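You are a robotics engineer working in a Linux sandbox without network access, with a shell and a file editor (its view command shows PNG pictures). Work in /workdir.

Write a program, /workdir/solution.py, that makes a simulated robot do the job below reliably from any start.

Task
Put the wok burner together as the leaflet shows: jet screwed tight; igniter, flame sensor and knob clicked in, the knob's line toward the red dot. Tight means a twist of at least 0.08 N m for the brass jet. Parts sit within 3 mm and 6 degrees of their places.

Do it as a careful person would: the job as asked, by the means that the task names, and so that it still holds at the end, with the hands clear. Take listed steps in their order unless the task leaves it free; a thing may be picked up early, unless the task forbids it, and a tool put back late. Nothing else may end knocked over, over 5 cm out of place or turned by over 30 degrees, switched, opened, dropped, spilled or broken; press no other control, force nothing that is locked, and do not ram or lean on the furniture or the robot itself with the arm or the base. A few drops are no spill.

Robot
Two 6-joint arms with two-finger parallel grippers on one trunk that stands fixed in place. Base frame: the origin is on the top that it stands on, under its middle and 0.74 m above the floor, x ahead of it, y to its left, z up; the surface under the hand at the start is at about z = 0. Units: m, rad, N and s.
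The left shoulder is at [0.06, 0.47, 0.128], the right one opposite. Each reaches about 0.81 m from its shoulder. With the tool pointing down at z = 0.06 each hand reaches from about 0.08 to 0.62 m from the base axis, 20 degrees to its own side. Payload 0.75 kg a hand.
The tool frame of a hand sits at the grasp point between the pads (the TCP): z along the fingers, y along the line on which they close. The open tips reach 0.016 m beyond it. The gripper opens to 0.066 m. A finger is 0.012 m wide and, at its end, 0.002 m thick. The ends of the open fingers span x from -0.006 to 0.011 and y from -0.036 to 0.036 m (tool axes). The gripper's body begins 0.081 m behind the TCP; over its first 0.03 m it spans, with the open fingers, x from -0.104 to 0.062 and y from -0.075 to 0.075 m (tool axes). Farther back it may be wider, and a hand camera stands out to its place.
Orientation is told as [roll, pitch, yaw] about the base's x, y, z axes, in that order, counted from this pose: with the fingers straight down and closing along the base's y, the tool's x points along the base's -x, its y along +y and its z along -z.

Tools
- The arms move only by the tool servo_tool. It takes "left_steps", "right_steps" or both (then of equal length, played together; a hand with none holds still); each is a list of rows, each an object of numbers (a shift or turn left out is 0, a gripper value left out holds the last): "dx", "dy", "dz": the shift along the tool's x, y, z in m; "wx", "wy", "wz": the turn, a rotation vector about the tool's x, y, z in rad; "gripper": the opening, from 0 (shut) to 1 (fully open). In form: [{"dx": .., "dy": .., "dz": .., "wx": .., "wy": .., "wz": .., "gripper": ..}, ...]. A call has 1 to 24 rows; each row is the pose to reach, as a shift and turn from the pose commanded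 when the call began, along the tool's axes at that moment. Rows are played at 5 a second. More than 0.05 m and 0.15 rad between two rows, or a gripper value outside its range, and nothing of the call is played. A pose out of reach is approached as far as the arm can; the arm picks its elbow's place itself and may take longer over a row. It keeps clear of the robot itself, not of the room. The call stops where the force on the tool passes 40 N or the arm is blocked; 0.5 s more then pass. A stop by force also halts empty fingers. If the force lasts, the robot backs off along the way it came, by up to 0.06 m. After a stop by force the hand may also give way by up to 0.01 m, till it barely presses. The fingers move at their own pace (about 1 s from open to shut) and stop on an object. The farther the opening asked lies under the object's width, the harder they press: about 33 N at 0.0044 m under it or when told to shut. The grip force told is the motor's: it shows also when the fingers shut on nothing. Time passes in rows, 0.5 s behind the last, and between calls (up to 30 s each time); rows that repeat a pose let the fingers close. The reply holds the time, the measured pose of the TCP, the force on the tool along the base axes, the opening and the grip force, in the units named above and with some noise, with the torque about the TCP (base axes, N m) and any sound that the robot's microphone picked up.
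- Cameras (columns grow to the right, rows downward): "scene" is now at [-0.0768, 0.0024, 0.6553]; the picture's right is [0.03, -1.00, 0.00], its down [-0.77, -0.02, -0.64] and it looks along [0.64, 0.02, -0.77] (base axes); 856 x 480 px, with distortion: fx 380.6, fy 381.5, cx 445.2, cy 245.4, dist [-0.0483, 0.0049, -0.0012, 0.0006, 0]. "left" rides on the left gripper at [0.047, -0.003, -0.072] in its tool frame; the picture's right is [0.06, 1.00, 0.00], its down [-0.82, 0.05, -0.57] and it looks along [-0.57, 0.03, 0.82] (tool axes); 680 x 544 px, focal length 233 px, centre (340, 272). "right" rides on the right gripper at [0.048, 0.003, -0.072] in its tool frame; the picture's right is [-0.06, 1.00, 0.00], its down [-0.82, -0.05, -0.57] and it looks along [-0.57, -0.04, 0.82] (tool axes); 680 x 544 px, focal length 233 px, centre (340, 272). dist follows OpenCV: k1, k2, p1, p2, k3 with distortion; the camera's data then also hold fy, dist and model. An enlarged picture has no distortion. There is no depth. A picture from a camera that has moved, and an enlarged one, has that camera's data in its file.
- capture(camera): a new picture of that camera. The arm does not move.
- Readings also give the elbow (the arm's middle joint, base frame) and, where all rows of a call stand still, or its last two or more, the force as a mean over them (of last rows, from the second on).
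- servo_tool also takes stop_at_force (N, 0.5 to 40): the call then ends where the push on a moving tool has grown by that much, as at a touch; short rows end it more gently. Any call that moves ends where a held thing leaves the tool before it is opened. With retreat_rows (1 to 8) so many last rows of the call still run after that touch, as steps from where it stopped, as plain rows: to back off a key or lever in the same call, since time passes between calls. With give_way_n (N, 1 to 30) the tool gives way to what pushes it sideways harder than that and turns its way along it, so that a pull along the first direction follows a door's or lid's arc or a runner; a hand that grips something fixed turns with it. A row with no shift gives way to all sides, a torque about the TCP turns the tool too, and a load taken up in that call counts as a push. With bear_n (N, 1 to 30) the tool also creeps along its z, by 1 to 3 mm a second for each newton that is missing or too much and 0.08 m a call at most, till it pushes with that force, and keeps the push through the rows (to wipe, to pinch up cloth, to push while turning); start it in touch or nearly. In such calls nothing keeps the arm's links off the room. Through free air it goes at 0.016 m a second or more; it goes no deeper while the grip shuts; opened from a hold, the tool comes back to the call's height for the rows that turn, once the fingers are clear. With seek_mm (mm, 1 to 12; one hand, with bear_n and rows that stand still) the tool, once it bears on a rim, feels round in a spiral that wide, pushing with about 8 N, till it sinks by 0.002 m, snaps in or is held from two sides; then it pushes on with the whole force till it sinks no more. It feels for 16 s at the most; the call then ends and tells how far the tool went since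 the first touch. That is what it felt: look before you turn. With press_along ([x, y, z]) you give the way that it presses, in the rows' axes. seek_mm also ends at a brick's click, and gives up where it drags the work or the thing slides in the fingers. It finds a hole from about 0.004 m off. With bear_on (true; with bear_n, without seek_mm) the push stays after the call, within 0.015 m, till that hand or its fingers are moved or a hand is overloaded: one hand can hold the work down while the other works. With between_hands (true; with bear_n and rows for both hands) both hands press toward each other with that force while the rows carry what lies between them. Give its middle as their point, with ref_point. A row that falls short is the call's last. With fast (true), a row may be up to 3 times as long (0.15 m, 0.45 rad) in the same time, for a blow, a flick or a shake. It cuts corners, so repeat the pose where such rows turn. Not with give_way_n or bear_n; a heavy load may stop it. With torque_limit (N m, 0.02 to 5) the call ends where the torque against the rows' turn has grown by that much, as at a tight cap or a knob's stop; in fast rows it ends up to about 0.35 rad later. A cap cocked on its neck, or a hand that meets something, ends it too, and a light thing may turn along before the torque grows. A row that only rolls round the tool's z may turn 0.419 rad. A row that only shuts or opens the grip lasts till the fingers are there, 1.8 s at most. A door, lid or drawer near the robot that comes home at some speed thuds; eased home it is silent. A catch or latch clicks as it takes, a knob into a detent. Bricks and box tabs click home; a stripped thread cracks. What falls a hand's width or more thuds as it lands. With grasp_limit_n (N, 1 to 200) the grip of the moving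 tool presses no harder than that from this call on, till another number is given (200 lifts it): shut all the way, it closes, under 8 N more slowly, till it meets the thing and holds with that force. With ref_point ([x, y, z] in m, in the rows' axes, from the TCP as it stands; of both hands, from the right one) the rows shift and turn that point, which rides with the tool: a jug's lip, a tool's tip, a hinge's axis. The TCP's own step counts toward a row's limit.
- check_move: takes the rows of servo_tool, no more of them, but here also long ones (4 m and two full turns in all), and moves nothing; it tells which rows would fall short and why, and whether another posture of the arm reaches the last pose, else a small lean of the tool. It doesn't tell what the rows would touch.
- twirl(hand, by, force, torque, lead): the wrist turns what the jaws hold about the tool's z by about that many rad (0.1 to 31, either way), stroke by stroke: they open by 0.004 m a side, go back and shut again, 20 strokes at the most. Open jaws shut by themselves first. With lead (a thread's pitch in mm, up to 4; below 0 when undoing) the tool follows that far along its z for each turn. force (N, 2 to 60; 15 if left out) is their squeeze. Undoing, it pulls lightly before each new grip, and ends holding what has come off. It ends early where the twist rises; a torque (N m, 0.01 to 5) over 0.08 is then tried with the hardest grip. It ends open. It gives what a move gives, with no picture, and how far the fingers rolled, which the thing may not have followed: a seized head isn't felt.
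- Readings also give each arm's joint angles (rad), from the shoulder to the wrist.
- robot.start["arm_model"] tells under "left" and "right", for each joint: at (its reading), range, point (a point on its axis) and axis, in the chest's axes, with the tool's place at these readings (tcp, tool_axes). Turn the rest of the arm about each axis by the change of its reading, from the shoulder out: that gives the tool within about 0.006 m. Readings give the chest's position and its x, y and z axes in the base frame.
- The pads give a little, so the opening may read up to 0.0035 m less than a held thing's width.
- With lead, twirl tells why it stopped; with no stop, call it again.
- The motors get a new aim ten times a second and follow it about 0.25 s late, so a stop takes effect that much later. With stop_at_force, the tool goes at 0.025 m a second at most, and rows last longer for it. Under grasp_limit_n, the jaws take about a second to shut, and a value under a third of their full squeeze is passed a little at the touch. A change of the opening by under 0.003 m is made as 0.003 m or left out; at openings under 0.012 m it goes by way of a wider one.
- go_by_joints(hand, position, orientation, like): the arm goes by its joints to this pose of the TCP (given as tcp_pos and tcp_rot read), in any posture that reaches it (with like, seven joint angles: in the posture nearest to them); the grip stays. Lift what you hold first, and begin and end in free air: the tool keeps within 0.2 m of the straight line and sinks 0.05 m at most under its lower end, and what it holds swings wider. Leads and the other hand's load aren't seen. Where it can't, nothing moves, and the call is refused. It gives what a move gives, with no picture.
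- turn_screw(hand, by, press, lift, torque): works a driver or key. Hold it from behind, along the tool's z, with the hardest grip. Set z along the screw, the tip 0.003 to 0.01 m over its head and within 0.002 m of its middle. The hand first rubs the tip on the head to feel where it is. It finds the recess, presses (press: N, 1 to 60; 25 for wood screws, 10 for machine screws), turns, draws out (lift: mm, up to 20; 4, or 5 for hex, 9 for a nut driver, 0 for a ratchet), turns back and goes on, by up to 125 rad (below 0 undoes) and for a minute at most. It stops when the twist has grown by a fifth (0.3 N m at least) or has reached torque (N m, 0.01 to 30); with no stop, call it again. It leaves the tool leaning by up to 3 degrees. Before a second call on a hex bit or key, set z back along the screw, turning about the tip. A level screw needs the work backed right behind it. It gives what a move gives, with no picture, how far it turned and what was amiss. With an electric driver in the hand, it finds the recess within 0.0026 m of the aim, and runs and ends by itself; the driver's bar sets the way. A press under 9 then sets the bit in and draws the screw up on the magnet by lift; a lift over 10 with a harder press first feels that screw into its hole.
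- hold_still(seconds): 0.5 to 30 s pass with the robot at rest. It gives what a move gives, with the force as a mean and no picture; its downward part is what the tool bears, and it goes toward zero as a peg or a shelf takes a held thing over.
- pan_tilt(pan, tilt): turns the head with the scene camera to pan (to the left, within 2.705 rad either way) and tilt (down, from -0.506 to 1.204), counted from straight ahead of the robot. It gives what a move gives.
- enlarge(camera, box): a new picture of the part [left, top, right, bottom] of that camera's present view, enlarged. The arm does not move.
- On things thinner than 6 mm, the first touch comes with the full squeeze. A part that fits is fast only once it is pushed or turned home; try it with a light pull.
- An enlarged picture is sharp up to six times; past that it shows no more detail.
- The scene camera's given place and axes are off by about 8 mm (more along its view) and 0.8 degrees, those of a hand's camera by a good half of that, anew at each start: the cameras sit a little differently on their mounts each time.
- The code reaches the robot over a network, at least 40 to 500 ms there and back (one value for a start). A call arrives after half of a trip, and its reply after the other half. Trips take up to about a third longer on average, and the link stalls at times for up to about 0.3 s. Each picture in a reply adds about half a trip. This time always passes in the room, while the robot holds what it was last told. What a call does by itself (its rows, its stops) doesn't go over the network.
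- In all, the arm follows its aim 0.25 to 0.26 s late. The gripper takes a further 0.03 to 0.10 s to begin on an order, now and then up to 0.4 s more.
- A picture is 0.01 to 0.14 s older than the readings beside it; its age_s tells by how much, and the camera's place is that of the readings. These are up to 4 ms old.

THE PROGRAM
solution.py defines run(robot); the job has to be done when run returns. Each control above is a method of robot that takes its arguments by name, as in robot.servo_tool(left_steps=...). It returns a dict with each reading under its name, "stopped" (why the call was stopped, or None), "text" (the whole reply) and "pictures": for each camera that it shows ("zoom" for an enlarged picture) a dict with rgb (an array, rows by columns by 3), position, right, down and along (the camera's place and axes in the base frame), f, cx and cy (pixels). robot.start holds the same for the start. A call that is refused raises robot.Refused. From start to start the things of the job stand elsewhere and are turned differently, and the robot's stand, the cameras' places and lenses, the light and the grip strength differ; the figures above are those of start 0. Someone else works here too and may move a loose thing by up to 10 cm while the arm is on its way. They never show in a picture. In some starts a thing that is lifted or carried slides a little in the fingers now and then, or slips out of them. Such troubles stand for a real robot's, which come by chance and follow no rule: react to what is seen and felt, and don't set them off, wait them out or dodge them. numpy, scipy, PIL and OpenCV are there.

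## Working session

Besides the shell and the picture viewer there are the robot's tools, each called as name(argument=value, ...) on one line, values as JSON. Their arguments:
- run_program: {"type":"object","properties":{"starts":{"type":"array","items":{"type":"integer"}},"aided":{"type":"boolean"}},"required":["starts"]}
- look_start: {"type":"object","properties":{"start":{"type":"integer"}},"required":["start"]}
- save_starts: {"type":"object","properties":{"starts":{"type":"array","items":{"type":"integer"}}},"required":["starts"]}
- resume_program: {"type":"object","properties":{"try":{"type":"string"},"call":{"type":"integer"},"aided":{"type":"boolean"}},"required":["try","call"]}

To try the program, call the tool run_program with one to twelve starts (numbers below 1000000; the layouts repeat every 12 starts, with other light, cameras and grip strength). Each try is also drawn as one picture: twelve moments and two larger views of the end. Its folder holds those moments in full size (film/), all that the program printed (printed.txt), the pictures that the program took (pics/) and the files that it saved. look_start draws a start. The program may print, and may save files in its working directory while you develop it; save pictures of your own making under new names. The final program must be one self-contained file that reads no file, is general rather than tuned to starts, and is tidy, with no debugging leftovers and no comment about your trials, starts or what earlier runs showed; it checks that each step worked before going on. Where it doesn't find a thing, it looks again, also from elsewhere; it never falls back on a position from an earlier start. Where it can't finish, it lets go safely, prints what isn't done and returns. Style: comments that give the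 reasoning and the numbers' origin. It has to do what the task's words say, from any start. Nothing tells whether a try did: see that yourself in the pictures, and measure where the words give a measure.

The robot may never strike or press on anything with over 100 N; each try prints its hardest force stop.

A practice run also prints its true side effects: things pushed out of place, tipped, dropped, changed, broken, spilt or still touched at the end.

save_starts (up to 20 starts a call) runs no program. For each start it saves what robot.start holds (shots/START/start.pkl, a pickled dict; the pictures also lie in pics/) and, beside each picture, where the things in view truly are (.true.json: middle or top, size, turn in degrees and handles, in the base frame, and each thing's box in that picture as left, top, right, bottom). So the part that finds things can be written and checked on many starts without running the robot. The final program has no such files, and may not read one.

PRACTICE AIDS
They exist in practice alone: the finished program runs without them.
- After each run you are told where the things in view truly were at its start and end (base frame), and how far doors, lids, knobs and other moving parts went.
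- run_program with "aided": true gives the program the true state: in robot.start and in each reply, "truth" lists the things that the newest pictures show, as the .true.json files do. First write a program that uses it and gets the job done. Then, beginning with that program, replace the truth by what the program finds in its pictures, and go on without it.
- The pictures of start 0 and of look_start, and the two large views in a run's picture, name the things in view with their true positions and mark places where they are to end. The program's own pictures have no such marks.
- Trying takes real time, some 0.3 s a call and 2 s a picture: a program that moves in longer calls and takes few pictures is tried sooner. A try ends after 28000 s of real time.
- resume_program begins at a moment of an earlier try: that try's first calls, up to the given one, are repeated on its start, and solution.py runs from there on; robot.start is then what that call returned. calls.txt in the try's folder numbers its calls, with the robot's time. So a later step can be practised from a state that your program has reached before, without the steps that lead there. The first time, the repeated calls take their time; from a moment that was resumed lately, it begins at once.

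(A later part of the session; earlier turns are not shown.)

```bash
cd /workdir && cat src/e_find.py src/c_shapes.py
```

```text
# ----------------------------------------------------------------------------- finding parts

# Brightness, red over green and green over blue (logarithms): the middle and the spread of
# each paint, wide enough for daylight, lamplight and shade.
COLOURS = {"brass": ((4.55, 0.22, 0.6), (0.45, 0.2, 0.2)),
           "copper": ((4.85, 0.42, 0.4), (0.45, 0.17, 0.25)),
           "white": ((5.35, 0, 0), (0.28, 0.12, 0.12)),
           "grey": ((4.75, 0.08, 0.08), (0.35, 0.12, 0.12)),
           "black": ((4.2, -0.05, -0.08), (0.5, 0.13, 0.16)),
           "green": ((4.95, -0.45, -0.1), (0.45, 0.15, 0.15)),
           "red": ((4.7, 1, -0.05), (0.5, 0.3, 0.3))}
SURE, FAINT = 0.55, 0.3    # shares of a part's edges: wood grain and clutter give under 0.4
UPRIGHT = 0.03              # decides between upright and upside down where both fit alike


def tones(logs):
    return logs @ np.array([[1 / 3, 1, 0], [1 / 3, -1, 1], [1 / 3, 0, -1]], np.float32)


def likeness(values, middle, width):
    return np.exp(-0.5 * (((values - middle) / width) ** 2).sum(-1))


def paint_match(views, part, blockers):
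    """How much of the part's visible surface has the part's colour."""
    found = [0.0]
    for view in views:
        rays = unit(carry(part.T, part.middle + 0.9 * (part.skin - part.middle)) - view.eye)
        depth = part.cut(view.eye, rays)
        free = depth < first_cut(blockers, view.eye, rays)
        points = view.eye + rays[free] * depth[free, None]
        u, v = view.project(points[view.shows(points)])[0].round().astype(int).T
        found += list(likeness(tones(view.level(0)[v, u]), *COLOURS[part.colour]))
    return float(np.mean(found))


def credible(support, views, part, blockers):
    """Clear edges are enough, since glossy paint mirrors its surroundings; faint ones
    need the right colour too."""
    return support + min(paint_match(views, part, blockers), SURE - FAINT) > SURE + 0.05


class Chart:
    """Views from one place, laid flat as a map of the table, for the search by colour."""

    CELL = 2 * MM

    def __init__(self, views, tops):
        self.views, self.eye = views, views[0].eye
        x, y = np.mgrid[0.02:0.74:self.CELL, -0.7:0.74:self.CELL]
        self.points = np.dstack([x, y, tops.T[2, 3] + (BOARD + 8) * MM + 0 * x]).astype(np.float32)
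        self.tones, seen = np.zeros_like(self.points), np.zeros(x.shape, bool)
        for view in views:
            u, v = (view.project(self.points)[0] / 2).astype(np.float32).transpose(2, 0, 1)
            shown = view.shows(self.points)
            self.tones[shown] = tones(cv2.remap(view.level(1), u, v, cv2.INTER_LINEAR)[shown])
            seen |= shown
        rays = unit(self.points - self.eye).reshape(-1, 3)
        heights = self.eye[2] + rays[:, 2] * tops.cut(self.eye, rays) - tops.T[2, 3]
        heights = (heights.reshape(x.shape) / MM).round()
        # A spot is odd where it differs from the surface that belongs there: the steel, the
        # base's sides, the board, the table, or the dark plates under the arms.
        plates = (x < 0.165) & (abs(abs(y) - 0.46) < 0.105)
        surfaces = [(heights == 0, 5), ((heights < 0) & (heights > BOARD), 5), (heights == BOARD, 5),
                    ((heights == TABLE) & ~plates, 13), (plates & (y > 0), 13), (plates & (y < 0), 13)]
        self.odd = (seen & (heights >= TABLE)).astype(np.float32)
        for area, doubt in surfaces:
            if (area & seen).any():
                near = ndimage.maximum_filter(area, doubt)
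                self.odd[near] *= 1 - self.plainness(area & seen)[near]

    def plainness(self, area):
        """How like its surface each spot is. Shade is followed by a mean over some 30 mm
        that leaves out what stands out."""
        ground = np.median(self.tones[area], axis=0)
        for _ in range(3):
            weights = area * (likeness(self.tones, ground, (0.2, 0.04, 0.07)) + 1e-3)
            sums = np.dstack([self.tones * weights[..., None], weights]).astype(np.float32)
            sums = cv2.blur(cv2.blur(sums, (31, 31)), (31, 31))
            ground = sums[..., :3] / (sums[..., 3:] + 1e-9)
        return likeness(self.tones, ground, (0.25, 0.05, 0.08))

    def spots(self, colour, inner, outer, blockers, count):
        """Rays to the likeliest patches of that colour with the shape of that ring or disc."""
        patches = self.odd * likeness(self.tones, *COLOURS[colour])
        known = patches > 0.05
        known[known] = np.isfinite(first_cut(blockers, self.eye, unit(self.points[known] - self.eye)))
        patches[ndimage.binary_dilation(known)] = 0
        half = int(outer / self.CELL) + 9
        x, y = self.CELL * np.mgrid[-half:half + 1, -half:half + 1]
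        radii, sectors = np.hypot(x, y), (np.arctan2(y, x) % np.pi * 6 / np.pi).astype(int)
        on, *around = (cv2.filter2D(patches, -1, area / area.sum()) for area in (
            (radii >= inner) & (radii <= outer),
            *((radii > outer + 8 * MM) & (sectors == k) for k in range(6))))
        # A stripe, such as the board's edge, goes on to both sides; a part does not.
        merit = cv2.GaussianBlur(on - 0.9 * np.max(around, axis=0), (0, 0), 1.5)
        peaks = np.nonzero((merit == ndimage.maximum_filter(merit, 9)) & (merit > 0.02))
        best = np.argsort(-merit[peaks])[:count]
        return list(zip(merit[peaks][best], unit(self.points[peaks][best] - self.eye)))


def leaning(tilts, step):
    """Rotations that tip a part by each tilt in all directions, about a step apart."""
    return [turn(way * Z) @ turn(tilt * Y) for tilt in tilts
            for way in np.linspace(0, 2 * np.pi, int(2 * np.pi * np.sin(tilt) / step) + 1, False)]


def attitudes(part, level):
    """How a part may lie on a level top, or else leaning on something."""
    if part.name == "pan support":
        return [turn(way * Z) @ turn(side * X) for way in np.arange(0, 360, 6) * DEG
                for side in (np.pi / 2, -np.pi / 2)]
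    step = min(4 * MM / part.radius, 14 * DEG)
    if level:
        return leaning(part.rests, step)
    # The board's edge lifts one side of a part by 12 mm.
    tilts = np.arange(0, np.pi, step)
    near = abs(tilts[:, None] - part.rests).min(1) < 17 * MM / part.radius
    return leaning(tilts[near], step)


def spin_marks(views, part, T, blockers):
    """Turns a part about its axis to where its spokes or its line show."""
    def merit(angle):
        marks = part.marks.at(T @ pose(rotation=turn(angle * Z)))
        traces = [Trace(view, [marks], [part.outline.at(T), *blockers], T[:3, 3]) for view in views]
        return sum(len(trace.points) * (trace.scores(np.zeros((1, 6)), MM)[0] - 0.2)
                   for trace in traces if len(trace.points))
    return T @ pose(rotation=turn(Z * max(np.arange(0, 360 / part.folds, 5) * DEG, key=merit)))


class Sighting:
    """A part fitted to some views, starting from pose T that is off by about shift and tilt."""

    def __init__(self, views, part, T, blockers, shift, tilt, spun=False):
        centre = carry(T, part.middle)
        unsure = spread(shift, tilt, tilt if part.folds and not spun else 1e-4, T[:3, :3])
        grain = float(np.clip(max(shift, tilt * part.radius) / 2, 0.7 * MM, 2 * MM))
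        model = part.outline if spun else part
        fit = Fit(views, [model.at(T)], blockers, centre, unsure, grain)
        if spun:
            T = spin_marks(views, part, fit.M @ T, blockers)
            fit = Fit(views, [part.at(T)], blockers, carry(T, part.middle),
                      spread(shift, tilt, 5 * DEG, T[:3, :3]), MM, search=False)
        self.T, self.support, self.cover = fit.M @ T, fit.support, fit.cover
        # Few edges agree by chance more easily than many.
        self.merit = fit.support * fit.count / (fit.count + 6) + UPRIGHT * self.T[2, 2]


def recognise(views, part, centre, rotations, blockers, possible):
    """The best sighting of the part near a point, in any of these rotations."""
    view = min(views, key=lambda v: abs(v.project(centre)[0] / v.size - 0.5).max())
    reach = np.clip(part.radius, 15 * MM, 22 * MM)     # a half hidden patch lies off the middle
    steps = np.arange(-reach, reach, 1.4 * MM)
    across = turn_onto(Z, unit(centre - view.eye))[:, :2]
    shifts = np.array(list(itertools.product(steps, steps))) @ across.T
    near = centre + (part.skin - part.middle) * 1.2
    hiding = [body for body in blockers if isinstance(body, Part)
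              and np.isfinite(body.cut(near, unit(view.eye - near))).any()]
    tried = []
    for R in rotations:
        T = part.about(centre, R)
        trace = Trace(view, [part.outline.at(T)], hiding, centre)
        if len(trace.points):
            scores = trace.scores(np.c_[shifts, 0 * shifts], 1.5 * MM, 80)
            tried.append((scores.max() + UPRIGHT * R[2, 2], shifted(T, shifts[scores.argmax()])))
    views = [v for v in views if v.shows(carry(part.about(centre, np.eye(3)), part.skin)).any()]
    sightings = []
    for _, T in sorted(tried, key=lambda entry: -entry[0])[:40]:
        if len(sightings) < 4 and possible(T) and all(
                angle_between(T[:3, 2], other.T[:3, 2]) > 2 * MM / part.radius
                for other in sightings):
            sightings.append(Sighting(views, part, T, blockers, 2 * MM, 3 * MM / part.radius,
                                      bool(part.marks)))
    return max(sightings, key=lambda sighting: sighting.merit, default=None)


class Place(collections.namedtuple("Place", "body local")):
    """A pose that goes along with a body."""

    @property
    def T(self):
        return self.body.T @ self.local


class Bench:
    """What is known of the burner, of the furniture around it and of the parts."""

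    def __init__(self, burner, shoulders):
        self.parts = kit()
        self.fittings, self.tops = Body(FITTINGS, burner), Body([BASE, *TOPS], burner)
        self.stands, self.leaflet = Body(STANDS, burner), Body([LEAFLET], burner)
        self.feet = [Body([FOOT], pose(shoulder)) for shoulder in shoulders] + [Body([MAST], pose())]

    @property
    def burner(self):
        return self.fittings.T

    def move_burner(self, T):
        """The burner stands loose on the board, and takes along what is on it."""
        M = levelled(T, self.burner[2, 3]) @ inverse(self.burner)
        for body in [self.fittings] + [part for part in self.things()[2:] if self.on_burner(part.centre)]:
            body.T = M @ body.T
        base = Block(carry(inverse(self.tops.T) @ self.burner, BASE.corners) / MM)
        self.tops = Body([base, *TOPS], self.tops.T)

    def on_burner(self, point):
        return BASE.distance(carry(inverse(self.burner), [point]) * [1, 1, 0] - MM * Z)[0] < 0

    def things(self, but=None):
        """All that stands on the tops."""
        return [self.fittings, self.stands] + [
            part for part in self.parts if part is not but and part.T is not None]

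    def solids(self, but=None):
        return [self.tops, *self.things(but)]

    def obstacles(self, but=None):
        return [*self.things(but), self.leaflet, *self.feet]

    def free(self, part, seats, racks=()):
        """Those of some seats on the burner and racks on the board that no other part is in."""
        taken = [other.T[:3, 3] for other in self.things(part)[2:] if other.name == part.name]
        places = [Place(self.stands, T) for T in racks] + [Place(self.fittings, T) for T in seats]
        return [place for place in places
                if all(length(place.T[:3, 3] - foot) > 20 * MM for foot in taken)]

    def grounded(self, part, T, eye):
        """Slides a part along the line of sight till it rests on something, as one picture
        tells its direction far better than its distance. None if it could not lie so."""
        bearers = [self.tops, self.fittings, self.stands] + [
            other for other in self.parts if other.seat is not None]
        skin = carry(T, part.skin[::len(part.skin) // 300 + 1])
        shifts = np.arange(-24, 24, 0.8)[:, None] * MM * unit(carry(T, part.middle) - eye)
        room = distances(bearers, (skin + shifts[:, None]).reshape(-1, 3), 4 * MM)
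        room = room.reshape(len(shifts), -1)
        # Of two touches the farther one counts: a part may lie tucked behind an edge.
        best = (abs(room.min(1)) - 0.08 * MM * np.arange(len(shifts))).argmin()
        feet = skin[room[best] < 3 * MM] - carry(T, part.middle)
        ways = np.array([heading(k * 30 * DEG) for k in range(12)])
        if abs(room[best].min()) < 1.5 * MM and (feet @ ways.T).max(0).min() > -4 * MM:
            return shifted(T, shifts[best])
        return None

    def heights(self, points, but=None):
        """How high whatever stands under these points reaches."""
        above = np.atleast_2d(points) * [1, 1, 0] + 0.3 * Z
        return 0.3 - first_cut(self.solids(but), above, 0 * above - Z)

    def level_around(self, part, centre):
        around = [centre + share * part.radius * heading(k * 22.5 * DEG)
                  for k in range(16) for share in (0.5, 1.1)]
        return np.ptp(self.heights(around, part).clip(-1)) < 2 * MM

    def search(self, chart, part, hiders):
        """Poses in which the chart's views may show the part, the likeliest first."""
        blockers, found = self.solids(part) + hiders, []
        radii = np.linalg.norm(part.skin[:, :2] - part.middle[:2], axis=1)
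        spots = chart.spots(part.colour, radii.min() - 4 * MM, max(radii.max(), 8 * MM),
                            self.obstacles(part) + hiders, 6)
        for patch, ray in spots:
            ground = self.tops.cut(chart.eye, ray[None])[0]
            if np.isinf(ground) or (found and patch < 0.5 * spots[0][0]):
                continue
            centre = chart.eye + ray * (ground + 9 * MM / ray[2])
            rotations = attitudes(part, self.level_around(part, centre))
            seen = recognise(chart.views, part, centre, rotations, blockers,
                             lambda T: self.grounded(part, T, chart.eye) is not None)
            if seen and seen.merit > FAINT:
                paint = paint_match(chart.views, part.at(seen.T), blockers)
                T = self.grounded(part, seen.T, chart.eye)
                if paint > 0.15 and T is not None and distances(
                        self.things(part), carry(T, part.skin), MM).min() > -3 * MM:
                    found.append((seen.merit + 0.4 * patch + 0.2 * paint, T))
        return [T for _, T in sorted(found, key=lambda entry: -entry[0])]


# ----------------------------------------------------------------------------- the kit
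# Sizes in this section are in mm and were measured on the kit. The burner's frame has its
# origin on the steel top under the jet, x away from the knob and z up.

def ring(inner, outer, height, lead):
    """A ring whose bore is chamfered at both ends."""
    return Turned([(outer, 0), (outer, height), (inner + lead, height), (inner, height - lead),
                   (inner, lead), (inner + lead, 0)])


def peg(radius, low, high, at=(0, 0)):
    return Turned([(0, low), (radius, low), (radius, high), (0, high)], at)


def slot(y, zs, angle=0.0):
    """The four walls that take the post of a pan support."""
    walls = ((12.4, 16.1), (-9, 9)), ((-15.6, 15.6), (5.3, 9))
    return [box(SLOT_R + side * np.array(xs), y + side * np.array(ys), zs, angle, creases=False)
            for xs, ys in walls for side in (1, -1)]


def place(x, y, z, angle=0.0):
    return pose(rotation=turn(angle * Z)) @ pose(np.array([x, y, z]) * MM)


SPINDLE_X, DOT_X, PIN_Y, SLOT_R, BOARD, TABLE = -115, -84, 69, 108, -45, -57
SLOT_ANGLES = np.array([135, 45, -45, -135]) * DEG
RACK_YS = (-190, -250, -310, -370)
SLOTS = [place(SLOT_R, 0, 0, angle) for angle in SLOT_ANGLES]
RACKS = [place(SLOT_R, y, BOARD) for y in RACK_YS]
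# The red dot, the collar and stud in the middle, the spindle, two sockets and four slots.
FITTINGS = [
    peg(3.8, 0, 0.1, (DOT_X, 0)),
    Turned([(15.8, 0), (20.8, 0), (20.8, 5.1), (19.3, 6.6), (15.8, 6.6)]),
    Turned([(0, 0), (7.9, 0), (7.9, 3.7), (2.9, 3.7), (2.9, 11), (1.9, 12), (0, 12)]),
    Turned([(0, 0), (8.1, 0), (8.1, 4.2), (7, 5.2), (2.9, 5.2), (2.9, 17.6), (1.7, 18.8),
            (0, 18.8)], (SPINDLE_X, 0)),
    *(Turned([(3, 0), (8, 0), (8, 13.7), (3.9, 13.7), (3, 12.6)], (0, y)) for y in (PIN_Y, -PIN_Y)),
    *(wall for angle in SLOT_ANGLES for wall in slot(0, (0, 17.3), angle))]
# The burner's base; the board under it and the table.
BASE = box((-150, 125), (-125, 125), (BOARD, 0))
TOPS = [Block([(x, side * y, z) for x, y in ((-183, 426), (-179, 430), (152, 430), (156, 426))
               for side in (1, -1) for z in (TABLE, BOARD)]),
        box((-600, 400), (-620, 620), (-100, TABLE))]
# On the board: the supports' racks, two holders and the bezel's rails.
STANDS = [*(wall for y in RACK_YS for wall in slot(y, (BOARD, BOARD + 13.5))),
          *(peg(9, BOARD, BOARD + 14, (-132, y)) for y in (-250, -310)),
          *(box((-67, -17), (y - 3, y + 3), (BOARD, BOARD + 8)) for y in (-363, -387))]
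# The leaflet leans behind the base; this is all the room that it may take.
LEAFLET = Block([(x, y, z) for y in (-270, 255)
                 for x, z in ((174, TABLE), (340, TABLE), (340, 270), (220, 270))])


class Part(Body):
    """A loose part. Its frame has the origin in the middle of its foot.

    seats: where it belongs, in the burner's frame. depth: how far it slides into its seat.
    holds: where fingers can take it, each (middle, width, ways, bites), with the hand's yaws
    in degrees and how far the tips may reach past that middle. marks: what shows its turn,
    which repeats folds times (0: it is round). rests: the tilts at which it lies still.
    """

    def __init__(self, name, colour, solids, seats, depth, holds, marks=(), folds=0,
                 rests=(0, 180), reversible=False, fastening=None):
        super().__init__(list(solids) + list(marks))
        self.name, self.colour, self.seats, self.holds = name, colour, seats, holds
        self.depth, self.folds, self.rests = depth * MM, folds, np.array(rests) * DEG
        self.reversible, self.fastening = reversible, fastening
        self.slack = 5 * MM * bool(fastening)       # how proud it may stand till it is fastened
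        self.marks = Body(marks, spacing=MM) if marks else None
        self.skin = self.surface(4 * MM)
        self.middle = (self.skin.min(0) + self.skin.max(0)) / 2
        self.radius = np.linalg.norm(self.skin - self.middle, axis=1).max()
        self.spacing = float(np.clip(self.radius / 20, 0.8 * MM, 2 * MM))
        self.outline = Body(solids, spacing=2 * self.spacing)
        self.seat, self.fast = None, False      # the seat that it has been seen in; fastened?

    @property
    def centre(self):
        return carry(self.T, self.middle)

    def about(self, centre, R):
        return pose(centre - R @ self.middle, R)


def kit():
    """The parts in the leaflet's order."""
    pin = [Turned([(0, 0), (2, 0), (3, 1), (3, 12.1), (6, 12.1), (6, 31), (5, 32), (1.9, 32),
                   (1.9, 41), (1, 41.8), (0, 41.8)])]
    pin_holds = [((0, 0, 22), 12, [0], (3.5, 2, 0.6)), *(((0, 0, z), 12, [0], [2]) for z in (15, 29))]
    support = [box((-11.6, 11.6), (-5, 5), (0, 65), creases=False),
               Block([(x, y, z) for y in (-5, 5) for x, z in (
                   (11.6, 65), (11.6, 77.3), (-61.2, 77.3), (-61.2, 69.4), (-32, 65))], False)]
    return [
        Part("jet", "brass",
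             [Turned([(3.6, 0), (8.9, 0), (8.9, 13), (8, 13), (4, 17), (0, 17), (0, 10), (3, 10),
                      (3, 0.6)])],
             [place(0, 0, 3.6)], 8.4, [((0, 0, 7.5), 17.6, [0], (3.5, 1.5))], rests=(0, 90, 180),
             fastening="thread"),
        Part("igniter", "white", pin, [place(0, PIN_Y, 1.1)], 12.7, pin_holds, rests=[90],
             fastening="click"),
        Part("flame sensor", "copper", pin, [place(0, -PIN_Y, 1.1)], 12.7, pin_holds, rests=[90],
             fastening="click"),
        Part("mixing tube", "grey", [ring(21.1, 26, 26, 1)], [place(0, 0, 0)], 7,
             [((0, 0, 16), 52, [0], [6])], rests=(0, 90), reversible=True),
        Part("burner head", "grey",
             [Turned([(10.8, 0), (19.5, 0), (20.5, 1), (20.5, 7), (26.1, 7), (26.1, 13),
                      (15.1, 13), (15.1, 22.2), (14, 23.4), (10.8, 23.4)]),
              Turned([(37.8, 7), (56, 7), (56, 13), (42.4, 13), (42.4, 17.6),
                      (41.2, 18.8), (37.8, 18.8)])],
             [place(0, 0, 19)], 7, [((0, 0, 19), 30.2, range(0, 120, 15), (4, 2.5))], folds=3,
             marks=[box((-37.7, -25.8), (-4.9, 4.9), (7.5, 12.2), k * 120 * DEG) for k in range(3)]),
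        Part("flame ring", "brass", [ring(43, 56, 13, 1)], [place(0, 0, 32)], 6,
             [((0, 49.5, 10), 13, (0, 180), (3, 1.5))], rests=[0], reversible=True),
        Part("cover ring", "black",
             [Turned([(38, 0), (41, 0), (42.3, 1), (42.3, 5.8), (58, 5.8), (58, 9.9), (56, 11.9),
                      (40, 11.9), (38, 9.9)])],
             [place(0, 0, 39.2)], 6, [((0, 48, 8), 20, (0, 180), [5])]),
        Part("crown", "brass", [ring(15.3, 21, 18, 1)], [place(0, 0, 32)], 10.5,
             [((0, 0, 12), 42, [0], (5, 3))], rests=(0, 90),
             reversible=True),
        Part("centre disc", "black",
             [Turned([(0, 0), (13.8, 0), (14.8, 1), (14.8, 5), (23, 5), (23, 10.2), (20.8, 12.4),
                      (0, 13.7)])],
             [place(0, 0, 45)], 5, [((0, 0, 7.5), 46, [0], (4.5, 3))]),
        *(Part("pan support", "black", support, SLOTS, 17.5,
               [((-6, 0, 68), 10, (0, 180), [8]), ((0, 0, 48), 23.2, (90, -90), [5])], folds=1) for _ in SLOTS),
        Part("bezel", "green", [ring(8.4, 23, 5, 0.7)], [place(SPINDLE_X, 0, 0)], 19,
             [((0, 0, 3), 46, [0], (1.8, 0.8, -0.3))], rests=[0], reversible=True),
        Part("knob", "black",
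             [Turned([(3, 0), (17, 0), (17, 20), (15, 22), (0, 22), (0, 15), (3, 15)])],
             [place(SPINDLE_X, 0, 5.2)], 14, [((0, 0, 12), 34, range(0, 360, 15), [6])], folds=1,
             marks=[box((1.5, 15), (-1.5, 1.5), (22, 22.2))], rests=(0, 90, 180), fastening="click")]


# The hand's frame has its origin midway between the fingertips and the axes of the tool.
OPEN = 0.066
# Sections of a finger: z, x from and to, y from and to (counted from the tip's inner face).
FINGER_END = (0, -4.9, 4.9, -0.2, 1.4), (-45, -23.5, 15.5, 5.1, 16.8)
FINGER_PAD = (1, -6, 6, 0, 1.6), (-12, -9.9, 7.7, 1.2, 5.5)     # as felt: 1 mm more than is seen
FINGER_ROOT = ((-42, -23.5, 16, 4, 18), (-62, -32, 29, 4, 28), (-75, -32, 29, 5, 29),
               (-97, -23, 21, 5, 29))
# The fingers' rail, the two cameras and the wrist, with a little to spare.
PALM = [box((-34, 26), (-76, 76), (-124, -94)), box((20, 62), (-13, 13), (-101, -76)),
        box((-108, -52), (-23, 23), (-158, -106)), box((-54, 22), (-24, 24), (-245, -120))]
# The room around an arm's foot that the robot keeps the hands out of, from the shoulder.
FOOT = Turned([(0, -128), (107, -128), (107, -28), (78, 40), (0, 40)])
MAST = peg(90, 0, 600, (-110, 0))       # and that around the head's mast, in the base frame


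@functools.lru_cache(None)
def finger_pair(sections, gap_mm):
    return [Block([(x, side * (gap_mm / 2 + y), z) for z, x0, x1, y0, y1 in sections
                   for x in (x0, x1) for y in (y0, y1)], False) for side in (1, -1)]


def fingers(gap):
    return [piece for sections in (FINGER_END, FINGER_ROOT)
            for piece in finger_pair(sections, round(gap / MM))]


@functools.lru_cache(None)
def hand_cloud(gap_mm):
    """Points all over the hand, closest together at the fingers' ends."""
    return np.vstack([Body(finger_pair(FINGER_END, gap_mm)).surface(5 * MM),
                      Body(finger_pair(FINGER_PAD, gap_mm)).surface(3 * MM),
                      Body(finger_pair(FINGER_ROOT, gap_mm) + PALM).surface(16 * MM)])
```

```bash
cd /workdir && cat src/f_plan.py; cat tools/hooks.py tools/sol_dev.py tools/sum.sh tools/log.sh tools/last.sh tools/ed.py
```

```text
# ----------------------------------------------------------------------------- planning

ROOMS = {12 * MM: 0, 7 * MM: 0.5, 4 * MM: 1.3}      # how much wider than a part the fingers open: cost
BACK = 45 * MM      # from this far back along its fingers the hand looks, comes and leaves
ABOVE = 15 * MM     # a part is lifted this far clear before it travels
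HANDLING = 1.5      # what one more taking or setting down costs, against awkward postures

# G: the hand in the part's frame. gaps: the fingers' opening before and after a carry.
Grip = collections.namedtuple("Grip", "G width cost gaps", defaults=[None])
Leg = collections.namedtuple("Leg", "arm grip start goal final")


@functools.lru_cache(None)
def grips(part):
    """All ways to hold a part, with the hand tipped about its closing line in steps."""
    found, body = [], part.at(np.eye(4))
    for rank, (middle, width, ways, bites) in enumerate(part.holds):
        for way, tilt, bite in itertools.product(ways, np.arange(-180, 180, 7.5), bites):
            R = tool_axes(way * DEG, tilt * DEG)
            G = pose((middle + bite * R[:, 2]) * MM, R)
            if body.distance(carry(G, hand_cloud(round(width))), MM).min() > -1.5 * MM:
                found.append(Grip(G, width * MM, 0.5 * rank + 0.2 * (bites[0] - bite)))
    return found


def alike(part, T):
    """The poses in which the part looks the same as in T."""
    if not part.folds:
        if part.reversible and T[2, 2] < -0.5:
            T = part.about(carry(T, part.middle), T[:3, :3] @ DOWN)
        # Begin with a level closing line, which is the only good one for a lying part.
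        T = T @ pose(rotation=turn(Z * bearing(T[2, :3])))
    angles = np.linspace(0, 2 * np.pi, part.folds or 24, False)
    return np.array([T @ pose(rotation=turn(angle * Z)) for angle in angles])


class Planner:
    """Chooses hands, grips, stopovers and ways through the air."""

    def __init__(self, bench, arms, eye):
        self.bench, self.arms, self.eye = bench, arms, eye

    def awkwardness(self, arm, hands, width):
        """A quick cost of many hand poses: infinite out of reach or with a corner in a top."""
        cost = np.full(hands.shape[:-2], np.inf)
        likely = (hands[..., 2, 2] < -0.2) & (abs(hands[..., 2, 1]) < 0.6)
        H = hands[likely]
        if len(H):
            q = arm.joints_for(H)
            value = (arm.chain.discomfort(q) + np.arccos(-H[:, 2, 2].clip(-1)) ** 2
                     + np.nan_to_num(0.1 * abs(q[:, 3]) + 0.05 * abs(q[:, 5])))
            some = np.flatnonzero(np.isfinite(value))
            solids = finger_pair(FINGER_PAD, round(width / MM)) + PALM
            corners = np.vstack([solid.corners for solid in solids])
            points = corners @ H[some, :3, :3].transpose(0, 2, 1) + H[some, None, :3, 3]
            room = self.bench.tops.distance(points.reshape(-1, 3), MM)
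            value[some[(room.reshape(points.shape[:2]) < -0.3 * MM).any(1)]] = np.inf
            cost[likely] = value
        return cost

    def crowding(self, arm, part, T, grip):
        """The cost of how near the open hand comes to other things, at the part, backed off
        and lifted, and the best opening. The wish for room grows from the fingertips back,
        as the hand may be turned a few degrees from where it is thought to be."""
        H, best = T @ grip.G, (np.inf, None)
        poses = [H, H @ pose(-BACK * Z), shifted(H, (part.depth + ABOVE) * Z)]
        for room, cost in ROOMS.items():
            if cost >= best[0]:
                break
            gap = min(grip.width + room, OPEN)
            cloud, tight = hand_cloud(round(gap / MM)), []
            points = np.vstack([carry(hand, cloud) for hand in poses])
            for bodies, least in (([self.bench.tops], 1.5 * MM), (self.bench.obstacles(part), 4 * MM)):
                wish = np.tile(least + np.minimum(-0.12 * cloud[:, 2], 12 * MM), len(poses))
                tight.append(((distances(bodies, points, 18 * MM) + 0.6 * MM) / wish).min())
            if min(tight) > 0.15:
                best = min(best, (cost + 5 * ((1 - np.array(tight)).clip(0) ** 2).sum(), gap))
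        if best[1] is None or not arm.reaches(poses):
            return np.inf, None
        hidden = Body(fingers(grip.width) + PALM, H).cut(T[:3, 3], unit([self.eye - T[:3, 3]]))
        return best[0] + 0.7 * np.isfinite(hidden[0]), best[1]

    def stopovers(self, part):
        """Free places to set the part down for a new grip, each with its cost. Near the
        steel top's edge the hand can come in flat, which turning a part over needs."""
        bench = self.bench
        if part.name == "pan support":
            return [(place, 0.0) for place in bench.free(part, SLOTS, RACKS)]
        spots = [(x, side * y, z) for side in (1, -1) for x, y, z in (
            (-60, 25, 0), (-122, 45, 0), (-122, 98, 0), (-32, 100, 0), (32, 100, 0),
            (-110, 200, BOARD), (-20, 215, BOARD), (-245, 40, TABLE), (-245, 130, TABLE))]
        lying = leaning([np.pi / 2], 31 * DEG) if np.pi / 2 in part.rests else []
        found = []
        for spot, R in itertools.product(spots, [np.eye(3)] * (0 in part.rests) + lying):
            rise = -((part.skin - part.middle) @ R[2]).min()
            body = bench.stands if spot[2] else bench.fittings
            local = part.about(np.array(spot) * MM + rise * Z, R)
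            T = body.T @ local
            if distances(bench.obstacles(part), carry(T, part.skin)).min() > 8 * MM and (
                    bench.level_around(part, carry(T, part.middle))):
                # A part with a mark can be left in several turns; a lying one may roll.
                turns = np.linspace(0, 2 * np.pi / part.folds, 6, False) if (
                    part.folds and R[2, 2] > 0.5) else [0]
                found += [(Place(body, local @ pose(rotation=turn(a * Z))), 0.3 * (1 - R[2, 2]))
                          for a in turns]
        return found

    def leg(self, part, seat, shunned):
        """The first carry on the cheapest way to the seat. Places and grips make a graph; its
        edges get their slow cost, the crowding, only once a cheapest way runs over them."""
        choices = grips(part)
        G, own = np.array([g.G for g in choices]), np.array([g.cost for g in choices])

        def table(placings, extra):
            hands = placings[:, None] @ G
            return extra + HANDLING + np.hstack(
                [self.awkwardness(arm, hands, choices[0].width) + own / 2 for arm in self.arms])

        def cheapest():
            best = np.inf, None
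            for tried in itertools.count():
                least = np.array([t.min(0) for t in tables])
                nodes, ways = np.nonzero(np.isfinite(least))
                graph = sparse.csr_matrix((least[nodes, ways], (nodes, len(tables) + ways)),
                                          (sum(least.shape),) * 2)
                hope, onward = sparse.csgraph.dijkstra(graph, False, 1, True)
                if best[0] <= hope[0] + 0.004 * tried:     # ever less choosy as the search drags on
                    return best
                node, steps = 0, []
                while node != 1:
                    way, after = onward[node] - len(tables), onward[onward[node]]
                    steps += [(end, tables[end][:, way].argmin(), way) for end in (node, after)]
                    node = after
                for node, k, way in set(steps) - set(gaps):
                    arm, grip = self.arms[way // len(G)], choices[way % len(G)]
                    cost, gaps[node, k, way] = self.crowding(arm, part, places[node][k], grip)
                    tables[node][k, way] += cost
                total = sum(tables[node][k, way] for node, k, way in steps)
                if total < best[0]:
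                    best = total, steps

        places, bodies, gaps = [alike(part, part.T), alike(part, seat.T)], [None, seat.body], {}
        tables = [table(placings, 0.0) for placings in places]
        for H in shunned:
            # A grip that has failed makes its neighbours (within about 25 degrees) dearer.
            agreement = ((places[0][:, None] @ G)[..., :3, :3] * H[:3, :3]).sum((2, 3))
            tables[0] += np.tile(1.0 * (agreement > 2.8), 2)
        total, steps = cheapest()
        if total > tables[0].min() + tables[1].min() + 2 * HANDLING:
            for stopover, extra in self.stopovers(part):
                places.append(alike(part, stopover.T))
                bodies.append(stopover.body)
                tables.append(table(places[-1], extra))
            total, steps = cheapest()
        if steps is None:
            raise Trouble(f"no hand can bring the {part.name} to its place")
        self.debug = total, len(gaps), [(n, self.arms[w // len(G)].name, places[n][k], choices[w % len(G)], tables[n][k, w]) for n, k, w in steps]
        (_, first, way), (node, second, _) = steps[:2]
        goal = Place(bodies[node], inverse(bodies[node].T) @ places[node][second])
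        grip = choices[way % len(G)]._replace(gaps=[gaps[step] for step in steps[:2]])
        return Leg(self.arms[way // len(G)], grip, places[0][first], goal, node == 1)

    def route(self, arm, T, gap):
        """Joint angles on a free way to pose T, no higher than need be, in case the load
        should slip out."""
        cloud = hand_cloud(round(gap / MM))[::2]
        if arm.part:
            load = arm.part.skin[::len(arm.part.skin) // 150 + 1]
            cloud = np.vstack([cloud, carry(inverse(arm.grip.G), load)])
        bodies = [self.bench.tops, *self.bench.obstacles(arm.part)]
        berth = ABOVE if arm.part else 2 * ABOVE

        def room(path):
            hands = [arm.pose_at(q) for q in path]
            points = np.vstack([carry(hand, cloud) for hand in hands])
            return distances(bodies, points, berth).reshape(len(path), -1).min(1)

        ends, best = [arm.pose, T], (-np.inf, None)
        first, last = arm.q, arm.solve(T)
        at_ends = room([first, last])
        low = min(H[2, 3] for H in ends)
        options = itertools.product(np.arange(0, 0.2, 0.02), (0, 0.05, 0.1, 0.17))
        for rise, pull in sorted(options, key=sum):
            try:
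                vias = [arm.solve(shifted(H, max(low + rise - H[2, 3], 0) * Z), 0.7) for H in ends]
                middle = arm.pose_at(np.mean(vias, axis=0))
                inward = unit((arm.chain.shoulder - middle[:3, 3]) * [1, 1, 0])
                middle = shifted(middle, pull * inward + max(low + rise - middle[2, 3], 0) * Z)
                corners = [first, vias[0], arm.solve(middle, 0.7), vias[1], last]
            except Trouble:
                continue
            path = arm.swing(corners, 0.5)
            way = np.cumsum([0] + [length(b - a) for a, b in zip(path, path[1:])])
            # Near its ends the way can have no more room than they have.
            wish = np.minimum(at_ends[0] + 0.05 * way, at_ends[1] + 0.05 * (way[-1] - way))
            spare = (room(path) - np.minimum(wish, berth)).min()
            if spare > best[0]:
                best = spare, corners
            if spare > -2 * MM:
                break
        if best[0] < -0.6 * berth:
            raise Trouble(f"the {arm.name} hand has no free way to {T[:3, 3].round(3)}")
        return arm.swing(best[1])
# dev only: logs what the job sees and does
import time, traceback
from devlog import Logged
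cv2.setNumThreads(1)
class Stop(BaseException): pass
D=type('D',(),{})(); D.out=None; D.job=None; D.rec=None; D.t0=time.time(); D.fits=[]; D.maxtrouble=99; D.troubles=0
def say(*a):
    print('%4d %5.0f'%(D.robot.n,D.robot.t),*a,file=D.out,flush=True)
def truth_of(part):
    ts=[t for t in (D.robot.truth or []) if kind_of(t['name'])==kind_of(part.name)]
    return min(ts,key=lambda t:length(t['centre']-part.centre)) if ts and part.T is not None else None
def vs_truth(part):
    t=truth_of(part)
    if not t or D.base is None: return ''
    e=(part.centre-D.job.bench.stands.T[:3,3])-(t['centre']-D.base)
    return 'ERR %s tilt %.0f/%d'%((e/MM).round(1),angle_between(part.T[:3,2],Z)/DEG,t['tilt'])
def badly(part):
    t=truth_of(part)
    return t and D.base is not None and length((part.centre-D.job.bench.stands.T[:3,3])-(t['centre']-D.base))>4*MM
def snapshot(job):
    b=job.eyes.bench
    return dict(burner=b.burner,board=b.stands.T,parts=[(p.T,p.seat and p.seat.local) for p in b.parts],head=job.eyes.head,pan=job.eyes.pan,base=D.base,
      arms=[dict({k:copy.deepcopy(v) for k,v in a.__dict__.items() if k in('q','gap','tips','aim','ways','mount','eye','parked')},errors=(a.errors.mean.copy(),a.errors.cover.copy()),lag=(a.lag.weights.mean.copy(),a.lag.weights.cover.copy()),part=a.part and b.parts.index(a.part),grip=a.grip and tuple(a.grip)) for a in job.arms])
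def restore(job,s):
    e=job.eyes; b=job.bench=e.bench=Bench(s['board'],[a.chain.shoulder for a in job.arms]); b.move_burner(s['burner']); e.head,e.pan=s['head'],s['pan']; D.base=s['base']
    for p,(T,seat) in zip(b.parts,s['parts']): p.T,p.seat=T,None if seat is None else Place(b.fittings,seat)
    for a,d in zip(job.arms,s['arms']):
        d=copy.deepcopy(d); d.pop('command',0); a.errors.mean,a.errors.cover=d.pop('errors'); a.lag.weights.mean,a.lag.weights.cover=d.pop('lag')
        k,g=d.pop('part'),d.pop('grip'); a.part=None if k is None else b.parts[k]; a.grip=g and Grip(*g); a.__dict__.update(d)
    job.planner=Planner(b,job.arms,e.head[:3,3])
def hook(cls,name,after,snap=False):
    f=getattr(cls,name)
    def g(self,*a,**k):
        n0=len(D.fits); t0=time.process_time(); D.n0=n=D.robot.n; before=snap and snapshot(D.job); r=None; err=''
        try: r=f(self,*a,**k); return r
        except Trouble as e: err=' !!'+str(e); raise
        finally:
            try:
                msg=after(self,r,*a)
                if msg is not None: say(name,msg,' '.join('%.2f/%d'%x for x in D.fits[n0:][-6:]),'(%.1fs)'%(time.process_time()-t0),err)
                if snap and D.rec:
                    P=D.job.bench.parts
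                    pickle.dump((n,D.robot.n,name,[('arm',x.name) if isinstance(x,Arm) else ('part',P.index(x)) if isinstance(x,Part) else None if isinstance(x,(Leg,list,Place)) else x for x in a],before,snapshot(D.job)),D.rec); D.rec.flush()
            except Exception as e: say(name,'hook failed',repr(e),err)
    setattr(cls,name,g)
_fi=Fit.__init__
def _fit(self,*a,**k): _fi(self,*a,**k); D.fits.append((self.support,self.count))
Fit.__init__=_fit
def rel(T): return (carry(inverse(D.job.eyes.bench.burner),T[:3,3])/MM).round(1)
def legtext(P,leg,part,*a):
    if leg is None: return part.name
    tot,n,st=P.debug; out=''
    for k,(node,h,Tp,g,c) in enumerate(st):
        H=Tp@g.G
        if k%2==0: out+=' | %s th%.0f'%(h[0].upper(),np.arctan2(-g.G[2,0],-g.G[2,2])/DEG)
        out+=' %s[lean%.0f c%.1f]'%('' if node<2 or k%2==0 else rel(Tp).round(),np.sign(-H[2,0])*np.arccos(np.clip(-H[2,2],-1,1))/DEG,c-HANDLING)
    return '%s n%d tot %.1f room %s%s'%(part.name,n,tot,((np.array(leg.grip.gaps)-leg.grip.width)/MM).round(),out)
_sa=Arm.seen_at
def _seen(self,T,cover):
    p=self.pose; _sa(self,T,cover); say('   seen_at',self.name,tw(twist_between(p,T)).round(1),'left',tw(twist_between(self.pose,T)).round(1))
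Arm.seen_at=_seen
def extra(arm):
    t=[l for l in arm.reply['text'].split('\n') if l.strip() and not l.startswith(('t:','left','right','chest','head pan','stops so far'))]
    return 'F%s gap %.1f %s'%(arm.reply[arm.name+'_ft_force'],arm.gap/MM,' '.join(t))
def parttext(e,r,arm,part,*a):
    if part.T is None: return part.name+' none'
    return '%s %s at %s tilt %.1f yaw %.1f %s'%(arm.name,part.name,rel(part.T),angle_between(part.T[:3,2],Z)/DEG,wrap(bearing(part.T[:3,0])-bearing(e.bench.burner[:3,0]))/DEG,vs_truth(part))+(' inhand %s'%tw(twist_between(inverse(D.leg.grip.G),inverse(arm.grip.G))).round(1) if arm.part and D.leg else '')
def _leg(P,leg,*a): D.leg=leg; return legtext(P,leg,*a)
D.leg=None
hook(Planner,'leg',_leg)
hook(Eyes,'find_burner',lambda e,r,*a:str(r[:3,3]))
hook(Eyes,'find_fingers',lambda e,r,arm,*a:str(tw(twist_between(inverse(arm.tips)@arm.mount,arm.eye))))
hook(Eyes,'track_burner',lambda e,r,*a:str(tw(twist_between(e.bench.stands.T,e.bench.burner)).round(1)))
hook(Eyes,'side_views',lambda e,r,*a:str(len(r)))
hook(Job,'put',lambda e,r,*a:'')
hook(Eyes,'find_hand',lambda e,r,*a:str(r))
hook(Eyes,'survey',lambda e,r,*a:'; '.join('%s %s'%(p.name,'NONE' if p.T is None else vs_truth(p)) for p in e.bench.parts if p.seat is None and (p.T is None or badly(p))))
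hook(Eyes,'inspect',parttext,True); hook(Eyes,'measure',parttext,True)
for _n in('move','feel','approach'): hook(Arm,_n,lambda a,r,T,*x:'%s miss %s %s'%(a.name,tw(twist_between(T,a.pose)).round(1),extra(a)))
hook(Arm,'jaws',lambda a,r,*x:extra(a)); hook(Arm,'push',lambda a,r,f:'%.0f %s %s'%(length(f),rel(a.pose),extra(a)) if f.any() else None)
hook(Job,'travel',lambda j,r,a,T,*x:'%s miss %s'%(a.name,tw(twist_between(T,a.pose)).round(1)))
hook(Arm,'roll',lambda a,r,*x:'%s q6 %.2f tq %s gf %s %s %s'%(r,a.q[5],a.reply[a.name+'_torque'],a.reply[a.name+'_gripper_force'],rel(pose(a.roll_axis())),extra(a)))
hook(Job,'take',lambda j,r,p,*x:p.name,True)
hook(Job,'install',lambda j,r,p,*x:'======== %s %s wall %.0f'%(p.name,'DONE' if p.seat is not None else 'FAILED',time.time()-D.t0),True)
_rec=Job.recover
def _recover(self,*a):
    D.troubles+=1; say('RECOVER',traceback.format_exc(limit=0).strip())
    if D.troubles>D.maxtrouble: raise Stop()
    _rec(self,*a)
Job.recover=_recover
def records(d):
    out=[]
    with open(d+'/rec.pkl','rb') as f:
        while True:
            try: out.append(pickle.load(f))
            except Exception: return out
def devjob(robot,resume=None):
    D.robot=robot=Logged(robot); D.out=open('out.txt','w'); D.rec=open('rec.pkl','wb'); D.t0=time.time()
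    if resume:
        d='/workdir/runs/'+resume[0]; robot.start=dict(load(d)[0][3],pictures={c:pic(d+'/pics/000_%s.png'%c) for c in('scene','left','right')})
    B=[t for t in robot.start.get('truth',[]) if 'base' in t['name']]
    D.base=np.array(B[0]['centre'])+.0125*heading((B[0]['yaw']+90)*DEG)+[0,0,.013] if B else None
    D.job=job=Job(robot)
    if resume: restore(job,[r for r in records(d) if r[0]==resume[1]][-1][4])
    return job
exec(open('/workdir/tools/dev.py').read()); exec(open('/workdir/tools/hooks.py').read())
def run(robot):
    job=devjob(robot); D.maxtrouble=4
    try: job.work()
    except Stop: pass
#!/bin/bash
for d in ${@:-$(/workdir/tools/last.sh)}; do echo "$(basename $d): done $(grep -c DONE $d/out.txt), calls/t $(tail -1 $d/out.txt | cut -c1-10) $(grep '====' $d/out.txt | tail -1 | sed 's/.*======== //' | cut -c1-36)"; grep -h "RECOVER\| put .*!!\|survey [a-z]" $d/out.txt | sed 's/<run_path>.//; s/ [01]\.[0-9]*\/[0-9]*//g; s/; the commanded pose.*//' | cut -c1-${W:-170}; done
#!/bin/bash
# log.sh [folder]: the log without the calibration lines
d=${1:-$(/workdir/tools/last.sh | head -1)}; cut -c1-${W:-200} $d/out.txt | grep -v "seen_at\|find_hand\|track_burner\|side_views"
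#!/bin/bash
# prints the folders of the latest run
n=$(ls /workdir/runs | sort | tail -1 | cut -d_ -f1); ls -d /workdir/runs/${n}_*
def sub(f,a,b,n=1):
    f=f if '/' in f or '.' in f else __import__('glob').glob('/workdir/src/%s_*.py'%f)[0]
    s=open(f).read(); assert a in s,(f,a); open(f,'w').write(s.replace(a,b) if n==0 else s.replace(a,b,n))
def between(f,a,b,new):
    f=f if '/' in f or '.' in f else __import__('glob').glob('/workdir/src/%s_*.py'%f)[0]
    s=open(f).read(); i=s.index(a); j=s.index(b,i) if b else len(s); open(f,'w').write(s[:i]+new+s[j:])
```

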